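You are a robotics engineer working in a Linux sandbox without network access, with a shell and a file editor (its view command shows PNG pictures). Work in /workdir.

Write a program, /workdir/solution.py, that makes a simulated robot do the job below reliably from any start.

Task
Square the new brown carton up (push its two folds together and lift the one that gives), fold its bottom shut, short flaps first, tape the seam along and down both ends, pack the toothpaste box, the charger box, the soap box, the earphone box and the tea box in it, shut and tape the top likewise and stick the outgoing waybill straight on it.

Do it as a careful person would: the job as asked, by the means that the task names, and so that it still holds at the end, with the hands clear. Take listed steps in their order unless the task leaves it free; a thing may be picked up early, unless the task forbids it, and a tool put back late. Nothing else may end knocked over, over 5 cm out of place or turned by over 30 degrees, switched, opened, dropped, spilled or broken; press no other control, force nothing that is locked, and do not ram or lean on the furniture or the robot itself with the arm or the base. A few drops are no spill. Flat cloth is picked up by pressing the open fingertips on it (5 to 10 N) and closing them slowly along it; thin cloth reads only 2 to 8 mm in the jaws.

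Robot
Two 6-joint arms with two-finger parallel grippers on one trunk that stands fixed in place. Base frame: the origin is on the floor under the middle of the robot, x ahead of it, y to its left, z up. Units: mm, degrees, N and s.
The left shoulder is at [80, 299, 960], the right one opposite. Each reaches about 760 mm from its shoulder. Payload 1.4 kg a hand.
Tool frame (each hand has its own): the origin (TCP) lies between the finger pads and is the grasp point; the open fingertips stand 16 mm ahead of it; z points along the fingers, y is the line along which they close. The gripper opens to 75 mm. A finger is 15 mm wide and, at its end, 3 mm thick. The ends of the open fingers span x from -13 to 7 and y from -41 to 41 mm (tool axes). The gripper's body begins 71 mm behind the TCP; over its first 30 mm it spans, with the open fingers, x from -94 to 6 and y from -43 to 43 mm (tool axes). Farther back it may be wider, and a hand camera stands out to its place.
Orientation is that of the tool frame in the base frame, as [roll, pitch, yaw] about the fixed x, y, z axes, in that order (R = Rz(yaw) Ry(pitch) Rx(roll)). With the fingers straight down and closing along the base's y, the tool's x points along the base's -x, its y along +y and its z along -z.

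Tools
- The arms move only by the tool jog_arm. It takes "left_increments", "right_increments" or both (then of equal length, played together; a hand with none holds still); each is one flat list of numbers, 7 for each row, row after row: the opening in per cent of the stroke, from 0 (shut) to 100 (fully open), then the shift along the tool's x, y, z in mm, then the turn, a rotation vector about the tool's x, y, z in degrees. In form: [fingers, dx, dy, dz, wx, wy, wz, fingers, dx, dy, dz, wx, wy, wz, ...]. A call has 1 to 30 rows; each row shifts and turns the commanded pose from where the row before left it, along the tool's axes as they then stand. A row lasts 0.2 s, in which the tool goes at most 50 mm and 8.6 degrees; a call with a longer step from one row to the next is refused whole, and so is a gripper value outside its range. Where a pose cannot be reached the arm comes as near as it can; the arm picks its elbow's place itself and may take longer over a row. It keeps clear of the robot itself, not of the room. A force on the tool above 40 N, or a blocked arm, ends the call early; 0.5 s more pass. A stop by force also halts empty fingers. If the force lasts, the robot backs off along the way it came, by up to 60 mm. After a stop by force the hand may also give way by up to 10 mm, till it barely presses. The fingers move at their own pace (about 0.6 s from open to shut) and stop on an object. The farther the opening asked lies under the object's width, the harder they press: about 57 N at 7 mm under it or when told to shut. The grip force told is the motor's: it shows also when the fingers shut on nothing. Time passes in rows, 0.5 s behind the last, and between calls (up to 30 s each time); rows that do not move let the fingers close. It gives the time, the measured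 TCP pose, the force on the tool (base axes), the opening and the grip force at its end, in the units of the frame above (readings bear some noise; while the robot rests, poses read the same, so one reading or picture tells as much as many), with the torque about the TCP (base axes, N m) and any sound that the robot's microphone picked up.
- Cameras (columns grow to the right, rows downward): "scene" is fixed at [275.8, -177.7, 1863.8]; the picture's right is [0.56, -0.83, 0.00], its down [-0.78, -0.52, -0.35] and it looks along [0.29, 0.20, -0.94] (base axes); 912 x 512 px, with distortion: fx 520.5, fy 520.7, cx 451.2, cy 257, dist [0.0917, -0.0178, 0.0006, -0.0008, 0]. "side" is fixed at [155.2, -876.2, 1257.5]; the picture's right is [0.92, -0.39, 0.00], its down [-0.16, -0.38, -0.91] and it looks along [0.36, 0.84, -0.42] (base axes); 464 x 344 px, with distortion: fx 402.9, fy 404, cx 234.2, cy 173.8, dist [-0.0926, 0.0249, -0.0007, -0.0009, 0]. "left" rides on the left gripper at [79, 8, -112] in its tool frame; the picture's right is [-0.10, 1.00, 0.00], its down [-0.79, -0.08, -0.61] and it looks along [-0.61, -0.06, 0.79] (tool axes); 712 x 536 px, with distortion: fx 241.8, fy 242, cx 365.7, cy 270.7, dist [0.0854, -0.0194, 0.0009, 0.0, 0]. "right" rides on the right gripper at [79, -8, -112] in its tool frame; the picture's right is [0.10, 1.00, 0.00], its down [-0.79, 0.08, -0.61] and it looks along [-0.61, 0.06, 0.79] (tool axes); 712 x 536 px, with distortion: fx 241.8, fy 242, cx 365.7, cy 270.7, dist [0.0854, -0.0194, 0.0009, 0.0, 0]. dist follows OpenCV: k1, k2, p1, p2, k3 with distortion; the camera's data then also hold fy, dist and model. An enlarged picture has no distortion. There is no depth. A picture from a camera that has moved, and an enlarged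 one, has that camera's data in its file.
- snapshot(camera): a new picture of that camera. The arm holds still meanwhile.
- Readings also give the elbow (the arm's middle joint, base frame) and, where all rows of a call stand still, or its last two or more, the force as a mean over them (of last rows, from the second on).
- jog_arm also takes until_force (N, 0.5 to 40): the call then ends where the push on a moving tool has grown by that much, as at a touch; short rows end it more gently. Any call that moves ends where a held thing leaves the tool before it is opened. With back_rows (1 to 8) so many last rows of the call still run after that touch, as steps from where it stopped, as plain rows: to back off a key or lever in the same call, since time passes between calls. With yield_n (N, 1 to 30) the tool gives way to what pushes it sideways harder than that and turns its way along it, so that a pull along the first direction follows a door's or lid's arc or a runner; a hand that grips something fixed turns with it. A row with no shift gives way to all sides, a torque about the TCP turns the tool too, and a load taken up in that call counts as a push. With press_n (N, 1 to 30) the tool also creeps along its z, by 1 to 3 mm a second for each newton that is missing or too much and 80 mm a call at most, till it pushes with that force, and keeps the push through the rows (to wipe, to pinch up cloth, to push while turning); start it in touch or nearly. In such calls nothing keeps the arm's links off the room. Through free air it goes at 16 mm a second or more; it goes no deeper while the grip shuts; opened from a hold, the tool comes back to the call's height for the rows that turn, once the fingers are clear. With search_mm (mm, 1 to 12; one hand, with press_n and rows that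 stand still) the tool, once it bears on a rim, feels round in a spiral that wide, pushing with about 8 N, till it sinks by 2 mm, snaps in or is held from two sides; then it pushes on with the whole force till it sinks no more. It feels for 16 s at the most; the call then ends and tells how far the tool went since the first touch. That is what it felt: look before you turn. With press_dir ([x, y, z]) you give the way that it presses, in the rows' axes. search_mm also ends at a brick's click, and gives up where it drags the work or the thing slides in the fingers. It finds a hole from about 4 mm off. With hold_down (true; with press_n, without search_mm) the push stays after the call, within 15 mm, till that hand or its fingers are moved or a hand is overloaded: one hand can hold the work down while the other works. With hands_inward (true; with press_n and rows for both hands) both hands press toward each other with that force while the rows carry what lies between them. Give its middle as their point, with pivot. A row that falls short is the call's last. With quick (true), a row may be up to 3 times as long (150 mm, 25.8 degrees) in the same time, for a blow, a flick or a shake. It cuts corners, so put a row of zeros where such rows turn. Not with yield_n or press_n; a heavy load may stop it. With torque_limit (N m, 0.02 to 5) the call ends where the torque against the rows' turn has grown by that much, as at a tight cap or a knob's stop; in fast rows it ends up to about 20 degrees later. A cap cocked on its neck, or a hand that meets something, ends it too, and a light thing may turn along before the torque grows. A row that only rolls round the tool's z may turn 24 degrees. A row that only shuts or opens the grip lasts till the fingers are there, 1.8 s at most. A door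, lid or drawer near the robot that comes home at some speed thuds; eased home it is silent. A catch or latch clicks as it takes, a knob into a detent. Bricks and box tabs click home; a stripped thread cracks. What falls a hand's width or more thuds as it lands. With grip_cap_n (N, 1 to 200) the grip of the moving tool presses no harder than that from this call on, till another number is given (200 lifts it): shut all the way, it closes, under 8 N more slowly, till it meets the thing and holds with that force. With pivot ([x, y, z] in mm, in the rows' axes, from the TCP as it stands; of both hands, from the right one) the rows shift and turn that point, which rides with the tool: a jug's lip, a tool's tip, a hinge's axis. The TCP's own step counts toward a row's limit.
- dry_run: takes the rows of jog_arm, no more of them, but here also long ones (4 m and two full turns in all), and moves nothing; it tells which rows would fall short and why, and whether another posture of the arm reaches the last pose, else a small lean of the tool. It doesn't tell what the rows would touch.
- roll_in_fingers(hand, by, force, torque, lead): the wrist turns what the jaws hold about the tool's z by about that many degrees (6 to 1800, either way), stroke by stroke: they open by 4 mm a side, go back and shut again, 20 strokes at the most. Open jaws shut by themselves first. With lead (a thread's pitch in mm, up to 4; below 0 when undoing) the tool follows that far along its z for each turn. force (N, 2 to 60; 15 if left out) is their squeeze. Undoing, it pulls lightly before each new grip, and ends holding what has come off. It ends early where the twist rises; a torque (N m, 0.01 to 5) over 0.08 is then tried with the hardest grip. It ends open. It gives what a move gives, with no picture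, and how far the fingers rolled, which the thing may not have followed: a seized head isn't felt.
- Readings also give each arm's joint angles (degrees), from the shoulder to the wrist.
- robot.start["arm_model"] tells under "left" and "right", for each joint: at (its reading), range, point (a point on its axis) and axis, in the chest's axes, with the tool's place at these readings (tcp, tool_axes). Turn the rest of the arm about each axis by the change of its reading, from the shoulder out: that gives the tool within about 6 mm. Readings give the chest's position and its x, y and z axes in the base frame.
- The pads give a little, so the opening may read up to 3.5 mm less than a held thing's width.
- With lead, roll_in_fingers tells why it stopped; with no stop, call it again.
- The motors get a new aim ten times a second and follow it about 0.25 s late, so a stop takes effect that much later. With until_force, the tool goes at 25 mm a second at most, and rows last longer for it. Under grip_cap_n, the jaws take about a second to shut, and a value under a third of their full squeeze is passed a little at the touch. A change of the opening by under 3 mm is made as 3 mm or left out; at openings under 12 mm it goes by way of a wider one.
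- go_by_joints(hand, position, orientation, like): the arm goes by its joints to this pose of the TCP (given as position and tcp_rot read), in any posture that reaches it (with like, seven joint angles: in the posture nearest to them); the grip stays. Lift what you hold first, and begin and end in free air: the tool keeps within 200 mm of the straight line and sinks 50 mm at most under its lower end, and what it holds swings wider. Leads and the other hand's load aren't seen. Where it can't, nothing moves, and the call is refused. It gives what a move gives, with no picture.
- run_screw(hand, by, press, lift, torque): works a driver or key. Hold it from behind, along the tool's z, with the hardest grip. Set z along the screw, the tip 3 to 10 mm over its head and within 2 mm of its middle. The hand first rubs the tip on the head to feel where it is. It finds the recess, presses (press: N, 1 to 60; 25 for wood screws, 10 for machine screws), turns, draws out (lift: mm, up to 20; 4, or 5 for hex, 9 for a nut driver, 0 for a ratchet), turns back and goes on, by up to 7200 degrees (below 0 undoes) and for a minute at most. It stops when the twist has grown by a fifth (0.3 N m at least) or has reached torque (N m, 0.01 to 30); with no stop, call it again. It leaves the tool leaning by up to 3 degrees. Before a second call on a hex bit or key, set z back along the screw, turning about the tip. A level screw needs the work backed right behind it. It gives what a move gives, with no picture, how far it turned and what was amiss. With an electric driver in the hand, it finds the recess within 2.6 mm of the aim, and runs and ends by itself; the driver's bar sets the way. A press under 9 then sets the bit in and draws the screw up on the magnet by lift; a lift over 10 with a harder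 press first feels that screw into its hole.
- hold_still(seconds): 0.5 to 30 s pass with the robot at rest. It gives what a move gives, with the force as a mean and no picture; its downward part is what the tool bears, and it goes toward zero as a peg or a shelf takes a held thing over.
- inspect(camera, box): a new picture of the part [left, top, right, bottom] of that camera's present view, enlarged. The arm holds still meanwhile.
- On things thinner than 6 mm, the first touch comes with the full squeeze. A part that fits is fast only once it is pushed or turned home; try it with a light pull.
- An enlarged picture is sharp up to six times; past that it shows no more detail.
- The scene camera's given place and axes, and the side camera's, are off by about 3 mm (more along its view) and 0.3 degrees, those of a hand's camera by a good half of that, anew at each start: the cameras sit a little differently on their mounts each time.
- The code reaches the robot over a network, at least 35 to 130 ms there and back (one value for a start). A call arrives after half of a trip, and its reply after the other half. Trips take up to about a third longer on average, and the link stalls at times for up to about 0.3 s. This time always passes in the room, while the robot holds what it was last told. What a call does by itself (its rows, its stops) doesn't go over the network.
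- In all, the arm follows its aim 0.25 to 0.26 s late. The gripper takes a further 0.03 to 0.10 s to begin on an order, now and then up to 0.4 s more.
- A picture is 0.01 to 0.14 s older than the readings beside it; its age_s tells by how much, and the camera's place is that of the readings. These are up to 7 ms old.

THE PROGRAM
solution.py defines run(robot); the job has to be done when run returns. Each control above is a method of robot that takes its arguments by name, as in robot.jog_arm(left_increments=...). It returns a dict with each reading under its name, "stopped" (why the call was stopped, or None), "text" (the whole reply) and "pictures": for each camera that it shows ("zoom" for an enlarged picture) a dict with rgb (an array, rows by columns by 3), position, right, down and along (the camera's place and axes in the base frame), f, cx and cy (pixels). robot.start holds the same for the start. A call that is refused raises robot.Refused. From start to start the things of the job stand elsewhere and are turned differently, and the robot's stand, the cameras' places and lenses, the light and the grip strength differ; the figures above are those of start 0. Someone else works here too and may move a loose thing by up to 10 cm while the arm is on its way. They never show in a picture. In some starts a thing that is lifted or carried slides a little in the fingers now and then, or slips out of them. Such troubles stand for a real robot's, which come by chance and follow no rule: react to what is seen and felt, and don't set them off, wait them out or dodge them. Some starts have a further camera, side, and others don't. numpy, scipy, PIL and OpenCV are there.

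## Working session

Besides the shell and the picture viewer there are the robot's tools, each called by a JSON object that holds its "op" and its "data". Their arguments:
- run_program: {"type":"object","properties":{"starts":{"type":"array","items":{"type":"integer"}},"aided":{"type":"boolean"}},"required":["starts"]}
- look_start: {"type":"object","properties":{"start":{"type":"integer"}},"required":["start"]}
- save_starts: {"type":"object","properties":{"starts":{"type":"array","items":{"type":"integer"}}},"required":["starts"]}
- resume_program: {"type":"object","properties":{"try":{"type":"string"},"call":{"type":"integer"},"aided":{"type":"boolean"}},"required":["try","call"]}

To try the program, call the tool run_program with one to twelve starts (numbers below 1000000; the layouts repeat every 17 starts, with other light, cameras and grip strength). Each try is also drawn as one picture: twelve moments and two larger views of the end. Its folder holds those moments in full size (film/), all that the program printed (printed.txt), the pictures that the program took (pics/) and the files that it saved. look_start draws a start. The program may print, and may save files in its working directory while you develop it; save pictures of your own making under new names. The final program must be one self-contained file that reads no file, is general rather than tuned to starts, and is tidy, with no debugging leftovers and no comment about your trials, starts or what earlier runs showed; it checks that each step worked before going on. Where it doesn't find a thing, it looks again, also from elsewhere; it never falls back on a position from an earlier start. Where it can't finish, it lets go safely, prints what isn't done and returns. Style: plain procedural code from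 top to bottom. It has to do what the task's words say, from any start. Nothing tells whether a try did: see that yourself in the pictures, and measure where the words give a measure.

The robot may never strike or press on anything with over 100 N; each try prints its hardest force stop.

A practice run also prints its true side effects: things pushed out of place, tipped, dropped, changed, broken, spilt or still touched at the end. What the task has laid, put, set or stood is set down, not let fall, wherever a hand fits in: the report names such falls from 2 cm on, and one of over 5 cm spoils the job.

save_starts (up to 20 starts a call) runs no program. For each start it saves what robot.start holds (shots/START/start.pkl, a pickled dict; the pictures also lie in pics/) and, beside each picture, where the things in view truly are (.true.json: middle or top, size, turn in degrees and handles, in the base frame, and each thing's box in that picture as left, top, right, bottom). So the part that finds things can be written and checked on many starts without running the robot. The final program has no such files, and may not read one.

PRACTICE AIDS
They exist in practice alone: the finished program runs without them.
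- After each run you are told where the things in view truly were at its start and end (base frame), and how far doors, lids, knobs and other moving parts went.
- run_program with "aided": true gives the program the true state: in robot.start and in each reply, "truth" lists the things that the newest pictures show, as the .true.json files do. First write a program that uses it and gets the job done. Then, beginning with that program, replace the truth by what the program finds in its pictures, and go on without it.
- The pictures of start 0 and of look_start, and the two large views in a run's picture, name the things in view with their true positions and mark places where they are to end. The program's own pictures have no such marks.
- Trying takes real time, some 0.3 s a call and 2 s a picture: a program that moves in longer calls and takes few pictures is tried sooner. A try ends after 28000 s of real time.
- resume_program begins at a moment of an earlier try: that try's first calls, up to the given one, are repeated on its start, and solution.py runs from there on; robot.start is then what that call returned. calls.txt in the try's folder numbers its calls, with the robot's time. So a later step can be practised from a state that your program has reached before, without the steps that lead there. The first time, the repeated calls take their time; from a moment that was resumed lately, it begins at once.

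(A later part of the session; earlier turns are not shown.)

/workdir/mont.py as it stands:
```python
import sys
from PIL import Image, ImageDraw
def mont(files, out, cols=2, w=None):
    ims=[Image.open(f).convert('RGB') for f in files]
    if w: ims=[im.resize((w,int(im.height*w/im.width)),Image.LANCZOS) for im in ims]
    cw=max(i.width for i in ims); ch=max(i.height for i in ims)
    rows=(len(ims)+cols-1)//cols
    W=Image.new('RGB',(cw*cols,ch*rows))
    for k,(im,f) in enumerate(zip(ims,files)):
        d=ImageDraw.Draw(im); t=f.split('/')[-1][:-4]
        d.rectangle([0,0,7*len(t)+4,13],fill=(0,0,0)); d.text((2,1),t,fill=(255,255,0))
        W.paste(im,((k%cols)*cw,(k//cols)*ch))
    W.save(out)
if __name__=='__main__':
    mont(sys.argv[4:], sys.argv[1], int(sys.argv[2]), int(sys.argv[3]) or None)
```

```bash
cd /workdir && cat src/h_flaps.py src/i_pick.py
```

```text
# ---------------------------------------------------------------- folding the flaps
# A style of folding is the hand's rotation and the point of it that pushes.

FLEX = 0.7      # mm by which fingers and card give for each N, unseen by the motors
FOLDER = ('left', 'right', 'right', 'left')
PUSH_SPOTS = ((0, 58), (-8, 58), (-10, 58), (0, 58))
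OVERBENT = 146


def touching(k, style, fold, force=0):
    """The pose in which the hand rests on a flap that is folded thus, and its push."""
    box = STATE['carton']
    frame = box['pose'] @ flap_frame(k, fold, box['corner'])
    return on_face(frame @ shift(0, -FLEX * force), style[0], PUSH_SPOTS[k], style[1]), -force * frame[:3, 1]


def on_flap(k, style, fold, force=0):
    T, push = touching(k, style, fold, force)
    return eased(FOLDER[k], T, style[1]), push


def folding_ways(k, last):
    """The styles in which a flap can be folded this far, the folds and poses that they pass, and their scores.

    Past square the shut fingers push. Otherwise the upper one of the open fingers does, and the lower one ends on the wall.
    """
    box, hand = STATE['carton'], FOLDER[k]
    wall = (box['pose'] @ wall_frame(k))[:3, :3]
    if last == OVERBENT:
        styles = [(lean(heading(-wall[:, 1]), tilt, spin + half), TIP)
                  for tilt in range(-20, 41, 10) for spin in range(-30, 31, 10) for half in (0, 180)]
    else:
        styles = [(wall @ rot(X, -tilt) @ rot(Y, slant) @ axes(-Z, flip * Y), TIP - 39 * flip * Y)
                  for tilt in (32, 38) for slant in range(-40, 41, 10) for flip in (1, -1)]
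    folds, gap = [-22, 20, *np.arange(last, 45, -20)[::-1]], 75 * (last != OVERBENT)
    ways = np.array([eased(hand, [touching(k, style, fold)[0] for fold in folds], style[1]) for style in styles])
    states = [surroundings('carton') + panels(with_folds(box, [k], max(fold, 0))) for fold in folds]
    if k == 1 and gap:
        states[-1] += [panels(with_folds(box, [3], fold))[7] for fold in (30, 60)]
    scores = [rate(hand, ways[:, j:j + 1], state, gap) for j, state in enumerate(states)]
    return styles, folds, ways, np.min(scores + [clearance(hand, posture(hand, ways[:, -1]), panels(box)[k:k + 1], 0) + 12], 0)


def pinching(held, grip, bend):
    return STATE['carton']['pose'] @ flap_frame(held, bend) @ grip


def brace(k, fold):
    """The unbraced carton would shear under the first push; leaning the pinched flap in presses its free end on the table."""
    return np.interp(fold, (30, 80), (18, 8)) * (k == 0)


def beside(hand, ways, others):
    """A score for how far each way stays from the other arm; a soft arm is told to go well beyond where it stands."""
    gaps = np.min([clearance(hand, q, [], 40, None, other) for q, other in zip(posture(hand, ways).transpose(1, 0, 2), others)], 0)
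    return np.minimum(gaps, gaps / 3)


def overall(*scores):
    """The least of these scores, with a little regard for the others."""
    scores = np.minimum(25, np.broadcast_arrays(*scores))
    return scores.min(0) + scores.sum(0) / 20


def push_flap(k, style, last, anchor):
    """Folds a flap step by step, going on only when the fingers have caught up. anchor gives the other hand's station."""
    hand, fold = FOLDER[k], 36
    ARM[hand]['point'] = style[1]
    follow(10, **{hand: on_flap(k, style, 0)})
    for _ in range(20):
        push = on_flap(k, style, fold, 7.5 + 1.5 * (k > 1))
        follow(12, **{hand: push, other_hand(hand): anchor(fold, push[1] * [1, 1, 0])})
        report('flap %d %d' % (k, fold))
        _, lag, out = (off_aim(hand) - off_aim(other_hand(hand)) * [1, 1, 0]) @ (STATE['carton']['pose'] @ flap_frame(k, fold))[:3, :3]
        caught_up = lag < 6 + 3 * (fold == 88) and out > -10
        if caught_up and fold == last:
            STATE['carton'] = with_folds(STATE['carton'], [k], 90)
            return
        trim(hand, gain=0.7)
        trim(other_hand(hand), Z, 0.6, turning=False)
        fold = min(last, fold + 13 * caught_up)
    fail('a flap does not fold')


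def flap_grips(s):
    return [pose([s, BOARD / 2, 56], rot(Y, slant) @ axes(-Z, flip * Y)) for slant in range(-70, 71, 5) for flip in (1, -1)]


def check_pinch(hand):
    if not 1 < finger_gap(hand) < 7:
        fail('the flap is not between the fingers')


def true_up():
    """Pinches both short flaps and twists the standing carton square; it has sagged while it lay."""
    for _ in range(3):
        box, ways = STATE['carton'], {}
        if box['corner'] > 85.5:
            return
        for k, hand in enumerate(HANDS):
            tries = np.array([[box['pose'] @ flap_frame(k, 0, corner) @ grip for corner in (box['corner'], 102, 90)] for grip in flap_grips(0)])
            tries = np.concatenate([lifted(hand, 45, tries[:, :1]), tries, lifted(hand, 45, tries[:, 2:])], 1)
            free = surroundings('carton') + panels(box)[6:8]
            ways[hand] = choose('pinch a short flap', tries, overall(rate(hand, tries, free, 45), 25 + 20 * tries[:, 1, 2, 2] ** 2 - 20))
        bring({hand: way[0] for hand, way in ways.items()}, 60)
        if carton_moved():
            continue
        follow(12, **{hand: way[1] for hand, way in ways.items()})
        settle(*HANDS)
        fingers(5, left=0, right=0)
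        report('pinched')
        for k in (2, 3):
            follow(8, 3, **{hand: way[k] for hand, way in ways.items()})
            report('twisted')
            wait(5 if k == 2 else 0.5)
        fingers(4, left=40, right=40)
        follow(15, **{hand: way[4] for hand, way in ways.items()})
        STATE['carton'] = {**box, 'corner': 88}
        withdraw(corner=6)
    if STATE['carton']['corner'] < 83:
        fail('the carton does not stay square')


def fold_pinching(k, last, held, s, lock=0):
    """Folds a flap while the other hand holds the light carton by a standing flap, which it then bends in by `lock` over it."""
    box, hand = STATE['carton'], FOLDER[k]
    holder = other_hand(hand)
    styles, folds, ways, scores = folding_ways(k, last)
    grips = flap_grips(s)
    standing = box['pose'] @ flap_frame(held, box['flaps'][held], box['corner'])
    free = surroundings('carton') + [panels(box)[4 + j] for j in range(4) if j != held]
    grip_scores = overall(rate(holder, [[lifted(holder, 45, standing @ grip), standing @ grip] for grip in grips], free, 45),
                          rate(holder, [[pinching(held, grip, bend) for bend in (brace(k, 0), lock / 2, lock)] for grip in grips], free, 4))
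    pairs = [(i, j) for j in np.flatnonzero(grip_scores > -2) for i in np.argsort(-scores)[:25]]
    gaps = {j: beside(hand, ways, [as_obstacle(holder, posture(holder, pinching(held, grips[j], brace(k, fold) + lock * (fold == last))), 20)
                                   for fold in folds]) for j in {j for _, j in pairs}}
    i, j = choose('fold a flap', pairs, [overall(scores[i], grip_scores[j], gaps[j][i]) for i, j in pairs])
    debug('   apart', [round(scores[i]), round(grip_scores[j]), round(gaps[j][i])])
    style, grip = styles[i], grips[j]
    bring({hand: ways[i][0], holder: lifted(holder, 45, standing @ grip)}, {hand: 100 * (last != OVERBENT), holder: 60})
    if carton_moved():
        return fold_pinching(k, last, held, s, lock)
    follow(12, **{holder: standing @ grip})
    settle(holder)
    fingers(5, **{holder: 0})
    report('pinched %.1f' % finger_gap(holder))
    check_pinch(holder)
    follow(8, 4, **{holder: (pinching(held, grip, brace(k, 0)), -5 * Z)})
    report('braced')
    STATE['carton'] = {**box, 'corner': 90}
    push_flap(k, style, last, lambda fold, push: (pinching(held, grip, brace(k, fold)), -push - 5 * Z))
    if lock:
        for bend in np.linspace(0, lock, 4)[1:]:
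            follow(8, 3, **{holder: (pinching(held, grip, bend), -8 * Z)})
            trim(holder, Z, 0.6, turning=False)
            report('lock')
    pinch = pinching(held, grip, brace(k, last) + 0.55 * lock)
    if k < 2:
        wait(12)
        relax(hand)
        follow(12, 3, **{hand: off_flap(k, style, last), holder: pinch})
    relax(holder)
    follow(**{holder: pinch})
    fingers(4, **{holder: 30})
    follow(15, **{holder: [pinch @ shift(z=-35), lifted(holder, 25, pinch @ shift(z=-35))]})
    STATE['carton'] = with_folds(STATE['carton'], [held], 0.55 * lock)
    return style


def fold_pressing(k):
    """Folds a long flap and stays on it, while the other hand holds the carton where it has just folded one."""
    hand = FOLDER[k]
    styles, folds, ways, scores = folding_ways(k, 88)
    gaps = beside(hand, ways, [other_arm(hand)] * len(folds))
    i = choose('fold a flap', range(len(styles)), overall(scores, gaps))
    debug('   apart', [round(scores[i]), round(gaps[i])])
    travel(hand, ways[i][0], surroundings(), 100)
    settle(hand)
    pressing = ARM[other_hand(hand)]['aim']
    push_flap(k, styles[i], 88, lambda fold, push: (pressing, -push - 11 * Z))
    return styles[i]


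def off_flap(k, style, last):
    """The stations by which the fingers let a flap spring back and leave it."""
    return [on_flap(k, style, last - 25, 4), on_flap(k, style, 0.55 * last), lifted(FOLDER[k], 35, on_flap(k, style, 0.3 * last)[0])]


def withdraw(flaps=(), corner=1.0):
    for hand in HANDS:
        ARM[hand]['point'] = TIP
        park(hand)
    find_carton(flaps, corner)
    report('rest')


def fold_left_flap():
    """A short flap is bent far in, so that it stays down."""
    if STATE['carton']['flaps'][0] < 45:
        true_up()
    fold_pinching(0, OVERBENT, 1, 0)
    withdraw()


def fold_right_flap(packed):
    """Over the boxes there is no room to bend it far in; there the far long flap is leaned on it."""
    fold_pinching(1, 92 if packed else OVERBENT, 3, -85, 62 * packed)
    withdraw((3,))


def fold_long_flaps():
    far = fold_pinching(3, 88, 2, -25)
    near = fold_pressing(2)
    follow(left=on_flap(3, far, 88, 12), right=on_flap(2, near, 88, 12))
    wait(10)
    for hand in HANDS:
        relax(hand)
    follow(12, left=off_flap(3, far, 90), right=off_flap(2, near, 90))
    STATE['carton'] = with_folds(STATE['carton'], (2, 3), 53)
    withdraw((2, 3))


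# ---------------------------------------------------------------- picking and placing

def end_for_end(T):
    return T @ pose(np.zeros(3), rot(Z, 180))


def change(A, B):
    return np.linalg.norm(B[:2, 3] - A[:2, 3]) + abs(wrap(heading(B[:3, 0]) - heading(A[:3, 0])))


def search_near(name, views):
    """Looks for a thing round its known place. Tells how well it is seen, and where."""
    old = THINGS[name]
    if name in BOXES:
        T = match_print(name, views[0], old, 130, range(0, 360, 6), 2)[1]
        match, T = match_print(name, views[0], T, 4, range(-4, 5), 0.8)
        score, T = match - 0.25, T if T[:3, 0] @ old[:3, 0] > 0 else end_for_end(T)
    else:
        score, T = search(name, views, old[:2, 3], (130, 130), heading(old[:3, 0]) + np.arange(-48, 49, 12))
    debug('  near', name, round(score, 2), (T[:2, 3] - old[:2, 3]).round(), round(wrap(heading(T[:3, 0]) - heading(old[:3, 0]))))
    return score, T


def find_thing(name, hand):
    """Finds a thing exactly with a hand's camera. While it is not seen, searches the whole table and looks from elsewhere."""
    for choice in range(4):
        middle = corners(bulk(name, THINGS[name])).mean((0, 1))
        views = look_from(hand, middle, (260, 300, 340), surroundings(), choice)
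        score, T = search_near(name, views) if views else (0, None)
        if score > 0.44 - 0.04 * choice or score > 0.35 and change(THINGS[name], T) < 18:
            THINGS[name] = T
            return
        park(hand)
        views.append(look('scene'))
        look_round(views, surroundings())
        THINGS[name] = search_table(name, views)[1]
    fail(f'the {name} is not to be seen')


def held_balls(name, grip):
    """Balls, in the tool's frame, that fill a thing held thus."""
    balls = []
    for middle, _, half in bulk(name, np.eye(4)):
        radius = min(half[1], half[2]) + 2
        counts = np.ceil(half[:2] / radius).astype(int)
        xs, ys = (np.linspace(-1, 1, count) * max(side - radius, 0) for count, side in zip(counts, half))
        balls += [(*xf(inv(grip), middle + [x, y, 0]), radius) for x in xs for y in ys]
    return np.array(balls)


def holds(hand, name):
    return abs(finger_gap(hand) + 1.5 - SHAPES[name][0]['size'][1]) < 5


def looks_alike(name, earlier, view):
    """Tells whether two close pictures agree, as far as they show it, on the pattern of a thing's top where it should lie."""
    patterns = []
    for seen, rim_width in ((earlier, 6), (view, 12)):
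        rows = []
        for part in SHAPES[name][:2]:
            reach = [np.arange(-size // 2 - rim_width, size // 2 + rim_width) for size in (part['size'][0], max(SHAPES[name][-1]['size'][1], part['size'][1]))]
            points = grid(THINGS[name] @ shift(*part['at'], part['size'][2]), *reach)
            image, shown = sample(seen, tint(seen).transpose(1, 2, 0), points) * np.float32([2, 2, 1]), grow(unhidden(seen, points) > 0.01, -4)
            rows.append(np.dstack([(cv2.GaussianBlur(image, (0, 0), 1.5) - cv2.GaussianBlur(image, (0, 0), 5)) * shown[..., None], shown]))
        patterns.append(rows)
    sums = sum(np.array([cv2.matchTemplate(*map(np.ascontiguousarray, pair), cv2.TM_CCORR) for pair in (
        (b[..., :3], a[..., :3]), (b[..., 3], (a[..., :3] ** 2).sum(2)), ((b[..., :3] ** 2).sum(2), a[..., 3]))]) for a, b in zip(*patterns))
    debug('  alike', np.max(sums[0] / np.sqrt(sums[1] * sums[2] + 1)).round(2), sums[1].max().round())
    return sums[1].max() < 6 or np.max(sums[0] / np.sqrt(sums[1] * sums[2] + 1)) > 0.35


def reach_round(hand, name, grip, wary):
    """Lowers the open fingers round a thing. Tells whether they got there; when wary, also whether it has stayed in its place."""
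    view = look(hand)
    score, T = search_near(name, [view, look('scene')])
    if change(THINGS[name], T) < 15 and score > 0.3:
        THINGS[name] = T
    elif wary:
        return False
    for height in (48, 20, 0):
        follow(12 if height > 20 else 8, **{hand: lifted(hand, height, THINGS[name] @ grip)})
        if height < 48 and off_aim(hand)[2] > 8:
            return False
        if height != 20:
            settle(hand)
            earlier, view = view, look(hand)
            if wary and not looks_alike(name, earlier, view):
                return False
    return True


def pick(hand, name, best_grip, opening=100):
    """Takes a thing by the grip that suits where it lies, and lifts it. Gives that grip, in the thing's frame."""
    for attempt in range(6):
        before = THINGS[name]
        find_thing(name, hand)
        wary = attempt == 0 or change(before, THINGS[name]) > 15
        grip = best_grip()
        travel(hand, lifted(hand, 85, THINGS[name] @ grip), surroundings(), opening)
        if reach_round(hand, name, grip, wary):
            fingers(5, **{hand: 0})
            debug('  gap', finger_gap(hand), off_aim(hand).round(1))
            if holds(hand, name):
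                weight, centre = WEIGHTS[name]
                ARM[hand].update(held=held_balls(name, grip), weight=[(weight * Z, xf(inv(grip), centre))], load=(name, THINGS.pop(name), grip))
                follow(12, **{hand: lifted(hand, 70)})
                return grip
            fingers(4, **{hand: opening})
        debug('again pick')
        follow(15, **{hand: lifted(hand, 85, THINGS[name] @ grip)})
    return fail(f'the {name} cannot be gripped')


def let_go(hand, opening):
    ARM[hand].update(held=None, load=None, weight=[], point=TIP, trim=np.zeros(6))
    send({hand: [command(hand, ARM[hand]['q'])] * 2})
    fingers(4, **{hand: opening})


def put(hand, name, T, grip):
    """Sets the held thing down on the table at T."""
    travel(hand, lifted(hand, 45, T @ grip), surroundings())
    settle(hand)
    follow(8, **{hand: T @ grip})
    let_go(hand, 90)
    THINGS[name] = T
    follow(15, **{hand: lifted(hand, 85)})
```

```bash
cd /workdir && cat src/j_tape.py src/k_pack.py src/m_run.py; cat dev/aid.py
```

```text
# ---------------------------------------------------------------- taping

ROLLER = np.array([230.0, -34, 28])
TAPE_WAY = [(-160, -50, 0), (-125, 0, 0), (-100, 12, 3), (-30, 12, 20), (40, 12, 35), (110, 12, 50), (137, -10, 54), (126, -64, 54), (200, 15, 30)]


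def gun_grip(slant, reverse):
    """On the handle, as near to the roll as the fingers' sloping backs allow."""
    along = 42 if reverse else min(42, 23 + slant)
    return pose([along, 0, 25 if reverse else 30], rot(Y, -slant) @ lean(spin=180 * reverse))


def carrying_grip(*places):
    slants = range(40, 0, -5)
    scores = rate('right', [[up @ T @ gun_grip(slant, False) for T in places for up in (np.eye(4), shift(z=85))] for slant in slants],
                  surroundings('gun'), 60)
    return gun_grip(choose('take the gun', slants, np.minimum(scores, 12)), False)


def gun_at(s, z, tilt):
    """The gun with its roller at s along the seam and z over the lid, its handle tilted forward from upright."""
    return STATE['carton']['pose'] @ placed([s, 5, z + LID], rot(Y, tilt) @ np.array([-Z, -X, Y]).T, ROLLER)


def gun_stand():
    """A free place where the gun can be put with one grip and taken with the reverse one, which taping needs."""
    site = work_site()
    box = [block([*site[:2], TABLE], site[2], [LENGTH + 50, WIDTH + 50, 10])]
    places = [pose([x, y, TABLE], rot(Z, yaw)) for x in range(220, 561, 20) for y in range(-480, -139, 20)
              for yaw in (*range(-110, -39, 10), *range(40, 111, 10))]
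    grips = [carrying_grip(THINGS['gun']), gun_grip(0, True), gun_grip(20, True)]
    scores = np.minimum(20, rate('right', [[up @ T @ grip for grip in grips for up in (np.eye(4), shift(z=85))] for T in places], surroundings('gun'), 60))
    for k in np.flatnonzero(scores > -2):
        blocks = bulk('gun', places[k])
        x, y, _ = corners(blocks).reshape(-1, 3).T
        others = box + bulk('feeder', THINGS['feeder'])
        scores[k] = min(scores[k], apart(blocks, others), x.min() - STATE['front'] + 20, y.min() - THINGS['feeder'][1, 3] + 80)
        scores[k] += 0.1 * min(apart(blocks, box), 60)
    return choose('turn the gun', places, scores)


def move_gun(goal):
    grip = pick('right', 'gun', lambda: carrying_grip(THINGS['gun'], goal), 90)
    put('right', 'gun', goal, grip)


def take_gun():
    """Takes the gun from its stand in the reverse grip."""
    def best_grip():
        grips = [gun_grip(slant, True) for slant in range(0, 26, 5)]
        return choose('hold the gun', grips, np.minimum(
            rate('right', [[THINGS['gun'] @ grip] for grip in grips], surroundings('gun'), 60) + 15,
            rate('right', [[gun_at(*at) @ grip for at in TAPE_WAY] for grip in grips], ROOM + STATE['walls'], 22)))

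    grip = pick('right', 'gun', best_grip, 90)
    ARM['right']['point'] = xf(inv(grip), ROLLER)
    return grip


def hold_seam():
    """Presses both long flaps shut with the left hand's open fingers."""
    C = STATE['carton']['pose']

    def above(tilt, height):
        return C @ placed([45, 0, LID + 5 + height], lean(180, tilt), TIP)

    tilts = (30, 35, 40, 45)
    tilt = choose('hold the seam', tilts, rate('left', [[above(t, 0), above(t, 60)] for t in tilts], surroundings('carton'), 55) + np.array(tilts) / 2)
    travel('left', above(tilt, 60), surroundings(), 70)
    settle('left')
    if carton_moved():
        return hold_seam()
    follow(8, left=[above(tilt, 35), (above(tilt, 15), -9 * Z), (above(tilt, 0), -18 * Z)])
    STATE['carton'] = with_folds(STATE['carton'], (2, 3), 90)
    report('held')


def hold_lid(grip):
    """Moves the left hand to the lid's far edge, out of the gun's way, and holds the carton down there."""
    C = STATE['carton']['pose']
    other = as_obstacle('right', posture('right', np.array([gun_at(*at) @ grip for at in TAPE_WAY[3:]])), 22, ARM['right']['held'])
    places = [C @ placed([s, -66, LID + 3], lean(towards, tilt, spin), TIP) for s in (-20, 20, 60)
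              for towards in range(60, 151, 15) for tilt in (25, 35, 45) for spin in range(-180, 180, 30)]
    T = choose('hold the lid', places, rate('left', [[T, shift(z=45) @ T] for T in places], surroundings('carton'), 0, None, other))
    follow(10, left=[ARM['left']['aim'], lifted('left', 60)])
    travel('left', shift(z=45) @ T, surroundings(), 0)
    settle('left')
    follow(8, left=[T, (T, -14 * Z)])


def lay_tape(grip):
    """Rolls the tape up the right end, along the seam and down the left end, and cuts it."""
    C = STATE['carton']['pose']

    def roll(s, z, tilt, inward=0, down=0, gain=0.7):
        force = C[:3, :3] @ [inward, 0, -down]
        follow(8, 3, right=(gun_at(s, z, tilt) @ grip, force), left=(ARM['left']['aim'], ARM['left']['force'] * Z - 0.5 * force * [1, 1, 0]))
        trim('right', unit(force) if force.any() else None, gain)
        s, side, z = xf(inv(C) @ where('right'), ARM['right']['point'])
        debug('  roll', np.round([s, side, z - LID]), round(tilt), *[h[6:] for h in STATE['heard']]); STATE['heard'].clear()
        return s, z - LID

    travel('right', gun_at(-165, -50, 0) @ grip, surroundings())
    settle('right')
    roll(-140, -50, 0)
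    roll(-125, -50, 0, 2)
    wall = roll(-123, -50, 0, 5)[0]
    for z, push in ((-32, 5), (-14, 4), (0, 2.5), (8, 2), (14, 2), (20, 2), (26, 2)):
        s, height = roll(wall, z, 0, push, gain=0.5)
        if s > wall + 7:
            break
    s = max(s, wall + 20)
    roll(s, height, 2, gain=0)
    roll(s + 3, 15, 3, down=4, gain=0.5)
    top = roll(s + 6, 15, 4, down=8, gain=0.5)[1]
    for s in np.arange(s + 26, -29, 22):
        top = roll(s, top, (s + 115) / 5, down=8)[1]
    report('first part')
    hold_lid(grip)
    for s in np.linspace(s, 95, 6)[1:]:
        top = roll(s, top, (s + 115) / 4.3, down=8)[1]
    report('second part')
    save('edge')
    roll(108, top, 52, down=5, gain=0.5)
    roll(114, top, 52, down=1, gain=0.3)
    for s, z in ((128, top), (137, 0), (137, -12), (128, -14)):
        roll(s, z, 54, gain=0.4)
    roll(125, -14, 54, -2, gain=0.4)
    wall = roll(124, -14, 54, -5, gain=0.4)[0]
    for z in (-28, -42, -54, -64):
        wall = roll(wall, z, 54, -5, gain=0.6)[0]
    report('far wall')
    relax('right')
    for at in ((wall + 5, -60, 54), (150, -50, 45), (185, -20, 35), (200, 15, 30), (200, 50, 30)):
        roll(*at, gain=0)
    follow(10, left=[ARM['left']['aim'], lifted('left', 60)])
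    report('cut')


def tape_seam():
    grip = take_gun()
    hold_seam()
    STATE['gun'] = grip
    save('gun')
    lay_tape(grip)
    park('left')
    put('right', 'gun', STATE['stand'], grip)
    park('right')
    find_carton(corner=3)
    report('taped')


# ---------------------------------------------------------------- packing

# Where each box goes: along the carton, across it, and how high above its floor. The left short flap keeps room to be bent in.
SLOTS = {'toothpaste box': (-20, -37, 0), 'charger box': (21, 31, 0), 'soap box': (-64, 31, 0),
         'earphone box': (-26, 30, 34), 'tea box': (-22, -32, 34)}
PACKING_LEAN = 12


def box_grip(name, along, slant, spin, roll=0):
    """Across a box, in its frame. Rolled fingers go as deep as the table lets the lower one."""
    height = SHAPES[name][0]['size'][2]
    return placed([along, 0, max(height - 27 + abs(slant) / 3, 3 + 35 * abs(sin(roll)) + 8 * abs(sin(slant)))],
                  rot(X, roll) @ rot(Y, -slant) @ lean(spin=spin), TIP)


def in_slot(name):
    """The box as it is set down in the carton, leaning towards the middle, where the hand has room."""
    s, y, z = SLOTS[name]
    lift = SHAPES[name][0]['size'][1] / 2 * sin(PACKING_LEAN)
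    return STATE['carton']['pose'] @ pose([s, y, z + lift - HALF_HEIGHT[0]], rot(X, PACKING_LEAN * np.sign(y)))


def packing_grips(name):
    """The grips on a box, and how much room each leaves the hand in the carton."""
    length, width, _ = SHAPES[name][0]['size']
    grips = np.array([box_grip(name, along, slant, spin) for along in np.linspace(-1, 1, 11) * min(length / 2 - 9, 30)
                      for slant in np.arange(-22.5, 23, 2.5) for spin in (0, 180)])
    ways = [[in_slot(name) @ grip, shift(z=25) @ in_slot(name) @ grip] for grip in grips]
    return grips, rate('left', ways, ROOM + panels(STATE['carton'])[:8], width + 8) - np.abs(grips[:, 0, 3]) / 20


def taking(name, T, grips):
    """How well the left hand gets at a box that lies at T with each of these grips, from either end."""
    return np.array([rate('left', [[end @ grip, lifted('left', 60, end @ grip)] for grip in grips], surroundings(name), 75)
                     for end in (T, end_for_end(T))])


def best_of(what, name, grips, scores):
    """The best grip on a box; the box's known pose is turned end for end where that suits it."""
    both = overall(taking(name, THINGS[name], grips), scores)
    end, k = choose(what, list(np.ndindex(both.shape)), both.ravel())
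    THINGS[name] = end_for_end(THINGS[name]) if end else THINGS[name]
    return grips[k]


def drag_nearer(name, grips):
    """Presses on a box that the fingers cannot get round, and drags it to where they can."""
    find_thing(name, 'left')
    T = THINGS[name]
    top = xf(T, [0, 0, SHAPES[name][0]['size'][2]])
    away = heading(top - JOINTS['left'][0][0])
    others = [part for other, at in THINGS.items() if other != name for part in bulk(other, at)] + [footprint(STATE['carton'])]
    moves = [pose(-far * rot(Z, away + aside) @ X) for far in (45, 80) for aside in range(-75, 76, 25)]
    move = choose('drag a box', moves, [40 + overall(taking(name, move @ T, grips[::3]).max(), 10 + apart(
        bulk(name, move @ T) + bulk(name, blend(T, move @ T, 0.5)), others)) for move in moves])
    presses = [placed(top, lean(away + aside, tilt, spin), TIP) for aside in (-20, 0, 20) for tilt in range(0, 71, 10) for spin in (-90, 0, 90)]
    press = choose('press on a box', presses, overall(rate('left', [[shift(z=25) @ P, P, move @ P] for P in presses], surroundings(name), 0))
                   - [4 * P[2, 2] for P in presses])
    travel('left', shift(z=25) @ press, surroundings(), 0)
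    settle('left')
    press = shift(z=touch_down(left=press)['left']) @ press
    follow(8, left=[(press, -5 * Z), (move @ press, 2.5 * unit(move[:3, 3]) - 5 * Z), move @ press, lifted('left', 30, move @ press)])
    THINGS[name] = move @ T
    find_thing(name, 'left')


def bring_near(name):
    """Moves a box that lies awkwardly to a free place from which it can be packed."""
    options = [(slant, spin, roll) for slant in range(-60, 61, 10) for spin in (0, 180) for roll in range(-24, 25, 4)]
    grips = np.array([box_grip(name, 0, *option) for option in options])
    for _ in range(2):
        if taking(name, THINGS[name], grips).max() < 4:
            drag_nearer(name, grips)
    grip = pick('left', name, lambda: best_of('fetch a box', name, grips, [12 - abs(roll) / 3 - abs(slant) / 30 for slant, _, roll in options]))
    slant, spin, _ = options[int(np.argmin(np.abs(grips - grip).sum((1, 2))))]
    level = box_grip(name, 0, slant, spin)
    grips, scores = packing_grips(name)
    places = [pose([x, y, TABLE], rot(Z, yaw)) for x in range(int(STATE['front']) + 45, 581, 25)
              for y in range(220, int(STATE['left']) - 55, 25) for yaw in range(0, 360, 30)]
    fits = rate('left', [[T @ level, lifted('left', 60, T @ level), T @ grips[np.argmax(scores)]] for T in places], surroundings(), 75)
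    for k in np.flatnonzero(fits > -2):
        blocks = bulk(name, places[k])
        edge = corners(blocks)[..., 0].min() - STATE['front']
        fits[k] = overall(fits[k], room_for(blocks) - 12, apart(blocks, working_room() + [footprint(STATE['carton'])]), edge)
    put('left', name, choose('put a box down', places, fits), level)
    park('left')


def clear_room():
    for name in BOXES:
        if apart(bulk(name, THINGS[name]), working_room()) < -8:
            bring_near(name)


def way_in(low, gap):
    """Poses, from above the flaps down to this one, that keep the hand and the box clear of the carton."""
    C, way = STATE['carton']['pose'], [low]
    steps = [(tilt, along) for tilt in range(0, 16, 3) for along in range(-18, 19, 6)]
    for rise in (30, 35, 35, 35, 35, 40):
        body = xf(way[-1], [0, 0, -100])
        tries = np.array([placed(body + C[:3, :3] @ [along, 0, rise], rot(C[:3, 1], tilt) @ way[-1][:3, :3], [0, 0, -100]) for tilt, along in steps])
        scores = np.minimum(rate('left', tries[:, None], ROOM + panels(STATE['carton'])[:8], gap, ARM['left']['held']), 16)
        way.append(choose('enter the carton', tries, scores - [tilt / 6 + abs(along) / 12 for tilt, along in steps]))
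    return way[::-1]


def pack_box(name):
    grips, scores = packing_grips(name)
    find_thing(name, 'left')
    if np.minimum(taking(name, THINGS[name], grips), scores).max() < min(8, scores.max() - 2):
        bring_near(name)
    grip = pick('left', name, lambda: best_of('pack a box', name, grips, scores))
    gap = SHAPES[name][0]['size'][1] + 9
    way = way_in(in_slot(name) @ grip, gap)
    travel('left', way[0], surroundings())
    settle('left')
    report('above')
    for stations in (way[1:3], way[3:5], way[5:6]):
        follow(10, 4, left=stations)
        settle('left', within=2.5)
    follow(6, left=way[-1])
    report('in')
    let_go('left', gap / 0.75)
    follow(10, 4, left=way[::-1])
    report('out')
    withdraw()


# ---------------------------------------------------------------- the job

def recover():
    """Frees both hands after a trouble. What they still hold goes back where it was taken; what they lost lies somewhere below."""
    for hand in HANDS:
        if ARM[hand]['load'] and not holds(hand, ARM[hand]['load'][0]):
            name, _, grip = ARM[hand]['load']
            T = where(hand) @ inv(grip)
            THINGS[name] = pose([*T[:2, 3], TABLE], rot(Z, heading(T[:3, 0])))
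            ARM[hand].update(held=None, load=None, weight=[])
        with suppress(RuntimeError):
            back_off(hand)
    for hand in sorted(HANDS, key=lambda hand: bool(ARM[hand]['load'])):
        if ARM[hand]['load']:
            put(hand, *ARM[hand]['load'])
        ARM[hand].update(held=None, point=TIP)
        with suppress(RuntimeError):
            park(hand)


def attempt(step, *arguments):
    """Does a step; after a trouble, frees the hands, finds the carton again and starts the step anew."""
    for retries in range(4):
        STATE['retries'] = retries
        try:
            if retries:
                recover()
                if 'carton' in STATE:
                    withdraw((), 8)
            step(*arguments)
            return
        except (RuntimeError, STATE['robot'].Refused) as trouble:
            debug('again:', trouble)
            last = trouble
    raise last


def lay_gun_ready():
    STATE.setdefault('home', THINGS['gun'])
    STATE['stand'] = gun_stand()
    move_gun(STATE['stand'])
    park('right')


def put_gun_back():
    move_carton(label_site(), 80)
    move_gun(STATE['home'])


STEPS = (('find the things', survey),
         ('lay the tape gun ready', lay_gun_ready),
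         ('make room for the carton', clear_room),
         ('square the carton up', square_up),
         ('stand it bottom up', stand_up, 14),
         ('fold the left bottom flap', fold_left_flap),
         ('fold the right bottom flap', fold_right_flap, False),
         ('fold the long bottom flaps', fold_long_flaps),
         ('tape the bottom', tape_seam),
         ('lay the carton on its side', lay_on_side),
         ('stand it on its bottom', stand_up, 0),
         *((f'pack the {name}', pack_box, name) for name in SLOTS),
         ('fold the left top flap', fold_left_flap),
         ('fold the right top flap', fold_right_flap, True),
         ('fold the long top flaps', fold_long_flaps),
         ('tape the top', tape_seam),
         ('put the tape gun back', put_gun_back),
         ('stick the waybill on', stick_label))


def run(robot, first=0):
    if not first:
        begin(robot)
    for k, (name, *step) in list(enumerate(STEPS))[first:]:
        debug('STEP', k, name)
        try:
            attempt(*step)
        except (RuntimeError, robot.Refused) as trouble:
            with suppress(RuntimeError, robot.Refused):
                recover()
            print(f'Stopped: {trouble}. Not done:', '; '.join(name for name, *_ in STEPS[k:]))
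            return
        save(f's{k + 1}')
    print('Done.')
from lib import *
import lib, pickle, time
from PIL import Image
np.set_printoptions(precision=1,suppress=True,linewidth=170)
ERR16={'left':np.array([0.02,0.13,0.12,-0.37,-0.12,-0.43,-2.,0.09,-0.53]),'right':np.array([0.43,0.36,-0.42,0.25,0.94,-1.0,0.32,0.8,0.])}
TR={}
def truths(cams=('scene','side')):
    seen={}
    for c in cams:
        try: seen.update({t['name']:t for t in STATE['robot'].snapshot(camera=c)['truth']})
        except STATE['robot'].Refused: pass
    TR.update(seen);return seen
def true_carton():
    """in the frame whose z points to the bottom end (or the top, once STATE['flipped']), x towards the left wall"""
    t=truths();n='new brown carton';get=lambda s:t.get((n+' '+s).strip())
    sides=['left','right','back','front']
    P=[get('left wall'),get('right wall'),get('back wall'),get('')]+[get(f'{s} {e} flap') for e in('bottom','top') for s in sides]
    old=STATE.get('true flaps',np.zeros(8));fl=np.array([p['now'] if p else o for p,o in zip(P[4:],old)]);STATE['true flaps']=fl
    th=P[0]['now'] if P[0] else P[1]['now'] if P[1] else 180-P[2]['now'] if P[2] else STATE.get('true corner',90.);STATE['true corner']=th
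    # x to the left wall, z to the bottom: y points from the back wall to the front wall
    order=[0,1,3,2];P=[P[4*j+i] for j in range(3) for i in order];fl=fl[[0,1,3,2,4,5,7,6]]
    C=np.array([b[0] for b in panels(carton(np.eye(4),th,fl))]);k=[i for i,p in enumerate(P) if p]
    A=C[k];B=np.array([P[i]['centre'] for i in k])
    R=Rotation.align_vectors(B-B.mean(0),A-A.mean(0))[0].as_matrix();T=pose(B.mean(0)-R@A.mean(0),R)
    if STATE.get('flipped'):T=T@pose([0,0,0],rot(X,180));th=180-th;fl=fl[[4,5,7,6,0,1,3,2]]
    return carton(T,th,fl)
def report(tag):
    if 'truth' not in STATE['reply']:return print(tag,*[off_aim(h).round().astype(int) for h in HANDS])
    try:b=true_carton()
    except Exception as e:return print(tag,'no truth')
    T=b['pose']
    print(tag,'th',round(b['corner'],1),T[:3,3].round().astype(int),'az %.0f'%heading(T[:3,0]),'xz %.0f'%(100*T[2,0]),'Z',(T[:3,2]*100).round().astype(int),'fl',b['flaps'][:4].round().astype(int),*[off_aim(h).round().astype(int) for h in HANDS],'give',*[int(np.linalg.norm(ARM[h]['sent'][:3,3]-reading(h)[:3,3])) for h in HANDS],*STATE['heard']);STATE['heard'].clear()
    return b
def fake_find():
    b=report('seen');T=b['pose'];az=heading(T[:3,0]);R=rot(Z,-az)@T[:3,:3]
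    a=np.degrees(np.arctan2(R[2,1],R[1,1]));STATE['carton']=set_down(b,T[:2,3],rot(Z,az)@rot(X,90*round(a/90)));return STATE['carton']
def hook():
    lib.report=report;lib.save=save
def save(name='state'):
    STATE.pop('last views',None)
    for v in STATE['whole'].values():v.pop('tint',None)
    pickle.dump((ARM,THINGS,{k:v for k,v in STATE.items() if k not in('robot','reply')}),open(name+'.pkl','wb'));print('saved',name,'at',STATE['reply']['clock'])
def restore(robot,path):
    begin(robot);hook();a,t,s=pickle.load(open('/workdir/runs/'+path+'.pkl','rb'));ARM.update(a);THINGS.update(t);STATE.update(s)
def _proj(c,P):
    q=(np.atleast_2d(P)-c['position'])@np.array([c['right'],c['down'],c['along']]).T
    return q[:,:2]/q[:,2:]*c['f']+[c['cx'],c['cy']]
def shots(name,P,r=200,cams=('side',)):
    for cam in cams:
        c=STATE.setdefault('cams',{}).get(cam)
        if c is None:c=STATE['cams'][cam]=STATE['robot'].snapshot(camera=cam)['pictures'][cam]
        u=_proj(c,P)[0];k=r*c['f']/np.linalg.norm(np.array(P)-c['position']);H,W=c['rgb'].shape[:2]
        p=STATE['robot'].inspect(camera=cam,box=[int(v) for v in(max(0,u[0]-k),max(0,u[1]-k),min(W,u[0]+k),min(H,u[1]+k))])['pictures']['zoom']
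        Image.fromarray(p['rgb']).save(f'{name}_{cam}.png')
def check_things():
    tr=truths();o=[]
    for n,T in THINGS.items():
        k={'gun':'blue tape gun','feeder':'outgoing waybill'}.get(n,n);at={'gun':[93.9,16.4,0],'feeder':[-36,0,0]}.get(n,[0,0,0])
        if k in tr:o+=[n[:5],np.r_[(xf(T,at)-tr[k]['centre'])[:2],wrap(heading(T[:,0])-tr[k]['yaw']-90*(n=='feeder'),180)].round().astype(int)]
    print(*o)
def check_gun(grip):
    g=truths(('scene','side','right')).get('blue tape gun');G=where('right')@inv(grip)
    if g:print('   gun true-model (gun axes)',G[:3,:3].T@(g['centre']-xf(G,[93.9,16.4,29])),g.get('tilt'))
def snap(name,cam):
    Image.fromarray(STATE['robot'].snapshot(camera=cam)['pictures'][cam]['rgb']).save(name+'.png')
def ends(tag='',hands=(('left',1),('right',-1))):
    C=STATE['carton']['pose']
    for hand,s in hands:
        target=xf(C,[112*s,0,20])
        turns=[lean(heading(-s*C[:3,0])+o,t,sp) for o in range(-60,61,15) for t in (30,40,50,60,70) for sp in range(-180,180,30)]
        poses=np.array([placed(target-d*R@SIGHT,R,CAMERA_AT) for R in turns for d in (200,240)])
        sc=rate(hand,poses[:,None],surroundings(),75)
        k=np.argmax(np.minimum(sc,10)+20*((poses[:,:3,:3]@SIGHT)@(-s*C[:3,0])))
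        travel(hand,poses[k],surroundings(),100);wait(.6)
        shots(tag+'end',target,110,(hand,));park(hand)
def fix_things(names=None,limit=30):
    tr=truths()
    for n in names or BOXES:
        if n in tr and n in THINGS and np.linalg.norm(THINGS[n][:2,3]-tr[n]['centre'][:2])>limit:
            THINGS[n]=pose([*tr[n]['centre'][:2],TABLE],rot(Z,tr[n]['yaw']));print('fixed',n)
def inside():
    b=true_carton();tr=truths(('scene','left'));C=inv(b['pose'])
    print('inside',*[(n[:3],(xf(C,tr[n]['centre'])+[0,0,47]).round().astype(int).tolist(),round(wrap(tr[n]['yaw']-heading(b['pose'][:3,0]),180)),tr[n].get('tilt')) for n in BOXES if n in tr and n not in THINGS])
def lab(tag,cams=('scene',),hand='right'):
    t=truths(('scene','side','right')).get('outgoing waybill')
    print(tag,t and (t['centre'],t['yaw'],t.get('tilt'),t['foot_top_z']),'gap',finger_gap('right'),off_aim('right').round(1),*STATE['heard']);STATE['heard'].clear()
    shots(tag,t['centre'] if t else xf(where('right'),[0,0,40]),100,cams)
    if hand:shots2(tag,hand,t['centre'] if t else xf(where('right'),[0,0,40]))
def shots2(tag,hand,P):
    v=look(hand,np.array(P,float),90);Image.fromarray(v['rgb']).save(tag+'_hand.png')
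lib.lab=lab

import builtins,io
def quiet(robot,fn):
    """runs fn, writes the full log to log.txt and prints only a digest"""
    hook();f=open('log.txt','w',buffering=1);L=[]
    def pr(*a,**k):
        b=io.StringIO();builtins.print(*a,file=b,**k);t=b.getvalue();f.write(t);L.append(t)
    lib.print=pr;globals()['print']=pr
    import sys
    tf=open('trace.txt','w',buffering=1);send0=lib.send
    def send(tracks,*a,**k):
        ok=None
        try:send0(tracks,*a,**k);ok=True
        finally:note_trace(tracks,ok)
    def note_trace(tracks,ok):
        fr=sys._getframe(2);names=[]
        while fr and len(names)<3:
            if fr.f_code.co_name not in('<lambda>','run'):names.append(fr.f_code.co_name)
            fr=fr.f_back
        r=STATE['reply']
        tf.write('%.1f %s %s\n'%(r['clock'],'<'.join(names),' | '.join('%s at %s off %s give %d F %s gap %.1f'%(h[0],xf(where(h),ARM[h]['point']).round().astype(int),off_aim(h).round().astype(int),np.linalg.norm(ARM[h]['sent'][:3,3]-reading(h)[:3,3]),np.round(r[h+'_contact_force']).astype(int),finger_gap(h)) for h in tracks)+('' if ok else ' CUT')))
    lib.send=send
    try:fn()
    except Exception:
        import traceback;pr(traceback.format_exc())
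    finally:
        steps=[l for l in L if l.startswith('STEP')]
        builtins.print(steps[-1].strip() if steps else '','| cuts',sum(l.startswith('cut short') for l in L),'retries',sum(l.startswith('again') for l in L),'|',L[-1].split('Not done')[0][-400:])
```

{"op": "resume_program", "data": {"try": "113_start43", "call": 494, "aided": true}}

```text
start 43: the program ran to its end; ended at 639 s after 36 calls; force stops 0; side effects: send carton back bottom is still touched; send carton front bottom is still touched; send gun is still touched; picture: runs/116_start43/film.png
truly, at the start (base frame, mm): new brown carton middle [302.0, 110.0, 752.0], turned -77.0 degrees; toothpaste box middle [207.0, 385.0, 767.0], turned 70.0 degrees; new brown carton inside top [259.0, 100.0, 828.0], turned -77.0 degrees; charger box middle [523.0, 171.0, 767.0], turned -101.0 degrees; soap box middle [308.0, 459.0, 765.0], turned -104.0 degrees; earphone box middle [311.0, 332.0, 764.0], turned 179.0 degrees; tea box middle [420.0, 348.0, 770.0], turned 105.0 degrees; outgoing waybill middle [217.0, -445.0, 825.0], turned -86.0 degrees; new brown carton back wall middle [335.0, -36.0, 761.0], turned to 178.0 degrees (shut 90.0, open 0.0); new brown carton back bottom flap middle [249.0, -56.0, 761.0], turned to 0.0 degrees (shut 90.0, open 0.0); new brown carton front bottom flap middle [216.0, 90.0, 752.0], turned to 0.0 degrees (shut 90.0, open 0.0); new brown carton right bottom flap middle [260.0, -89.0, 754.0], turned to -0.0 degrees (shut 90.0, open 0.0); new brown carton left wall middle [295.0, 144.0, 758.0], turned to 2.0 degrees (shut 90.0, open 0.0); new brown carton left bottom flap middle [212.0, 126.0, 758.0], turned to 0.0 degrees (shut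 90.0, open 0.0); new brown carton back top flap middle [422.0, -17.0, 761.0], turned to 0.0 degrees (shut 90.0, open 0.0); new brown carton front top flap middle [389.0, 130.0, 752.0], turned to 0.0 degrees (shut 90.0, open 0.0)
truly, at the end (base frame, mm): new brown carton middle [356.0, -126.0, 876.0], turned -32.0 degrees; toothpaste box middle [207.0, 385.0, 767.0], turned 70.0 degrees; new brown carton inside top [397.0, -61.0, 921.0], turned -32.0 degrees; charger box middle [516.0, 304.0, 767.0], turned -89.0 degrees; soap box middle [308.0, 459.0, 765.0], turned -104.0 degrees; earphone box middle [311.0, 332.0, 764.0], turned 179.0 degrees; tea box middle [420.0, 348.0, 770.0], turned 105.0 degrees; outgoing waybill middle [217.0, -445.0, 825.0], turned -86.0 degrees; new brown carton left bottom flap middle [334.0, -21.0, 923.0], turned to 90.7 degrees (shut 90.0, open 0.0); new brown carton front bottom flap middle [375.0, -95.0, 938.0], turned to 73.3 degrees (shut 90.0, open 0.0); blue tape gun middle [555.0, -142.0, 1021.0], turned 65.0 degrees; new brown carton back bottom flap middle [417.0, -26.0, 935.0], turned to 77.9 degrees (shut 90.0, open 0.0); new brown carton left wall middle [301.0, -1.0, 876.0], turned to 90.4 degrees (shut 90.0, open 0.0); new brown carton back wall middle [436.0, 5.0, 876.0], turned to 89.6 degrees (shut 90.0, open 0.0); new brown carton right bottom flap middle [459.0, -100.0, 924.0], turned to 88.8 degrees (shut 90.0, open 0.0); new brown carton left top flap middle [302.0, -1.0, 792.0], turned to 1.0 degrees (shut 90.0, open 0.0)
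truly, parts that move: new brown carton back wall turns from 90 (shut) to 0 (open) degrees: 178 at the start, 45 to 178 on the way, 89.6 at the end; new brown carton back bottom flap turns from 90 (shut) to 0 (open) degrees: 0 at the start, -11.2 to 90.4 on the way, 77.9 at the end; new brown carton front bottom flap turns from 90 (shut) to 0 (open) degrees: 0 at the start, 0 to 90.4 on the way, 73.3 at the end; new brown carton right bottom flap turns from 90 (shut) to 0 (open) degrees: -0 at the start, -0.8 to 144.8 on the way, 88.8 at the end; new brown carton left wall turns from 90 (shut) to 0 (open) degrees: 2 at the start, 2 to 135 on the way, 90.4 at the end; new brown carton left bottom flap turns from 90 (shut) to 0 (open) degrees: 0 at the start, -0.1 to 149.6 on the way, 90.7 at the end; new brown carton back top flap turns from 90 (shut) to 0 (open) degrees: 0 at the start, -0.2 to 3.3 on the way, 1.5 at the end; new brown carton front top flap turns from 90 (shut) to 0 (open) degrees: 0 at the start, -1.2 to 1.1 on the way, 0.3 at the end
left dq [-0.1  5.7  5.4 11.2 -2.6 -0. ] model [385.8 -62.6 147.2]
roll [-138.    4.  -52.] 0 0
roll [-124.    6.  -50.] 2 0
roll [-121.    7.  -50.] 5 0
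wall th 90.1 [393 -57 875] az 148 xz 0 Z [  0   0 100] fl [91 90 90 90] [-10   6 -10] [-3  0  0] give 104 36
   gun true-model (gun axes) [ -0.7   8.8 -26.8] 96
roll [-121.    5.  -38.] 5 0
roll [-121.    2.  -45.] 5 0
roll [-118.    2.  -49.] 8 0
roll [-116.    7.  -41.] 8 0
8N th 90.1 [393 -58 875] az 148 xz 0 Z [  0   0 100] fl [91 90 90 90] [-10   6  -9] [-5  1 -6] give 97 50
left dq [-0.3  5.8  4.5  7.9 -1.8 -0.1]
roll [-122.    4.  -46.] 6 6
roll [-121.    6.  -37.] 6 6
19 [ 0.   6.1  5.3 12.7 -2.6  0.1] 121
20 [-0.1  6.4  5.5 13.5 -2.9  0.1] 127
21 [-0.1  6.6  5.9 14.2 -3.2  0. ] 133
22 [-0.1  6.8  6.3 14.7 -3.3  0.1] 139
23 [-0.1  7.2  6.5 15.6 -3.5  0.1] 145
24 [-0.1  7.4  6.8 16.3 -3.6  0.1] 151
25 [-0.1  7.7  7.1 17.1 -3.8  0.1] 157
26 [-0.1  8.   7.3 18.  -4.   0.2] 163
cut short: 14 stopped in row 1 (left hand): the arm was blocked (hand on something outside); the commanded pose is now the measured one
stopped in row 1 (left hand): the arm was blocked (hand on something outside); the commanded pose is now the measured one
```

```bash
cd /workdir && ls runs/116_start43 && python mont.py view/m.png 3 600 runs/116_start43/a_side.png runs/116_start43/b_side.png runs/116_start43/b_scene.png runs/116_start43/c_side.png runs/116_start43/d_side.png; grep -n "gun true-model" runs/*/printed.txt | tail -20
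```

```text
a_side.png
b_scene.png
b_side.png
c_side.png
calls.txt
d_side.png
film
film.png
pics
printed.txt
solution.py
runs/062_start9/printed.txt:11:   gun true-model (gun axes) [14.2 -8.1 -3.3] 0
runs/062_start9/printed.txt:36:   gun true-model (gun axes) [ -9.9  -5.5 -13.8] 91
runs/116_start43/printed.txt:6:   gun true-model (gun axes) [ -0.7   8.8 -26.8] 96
```

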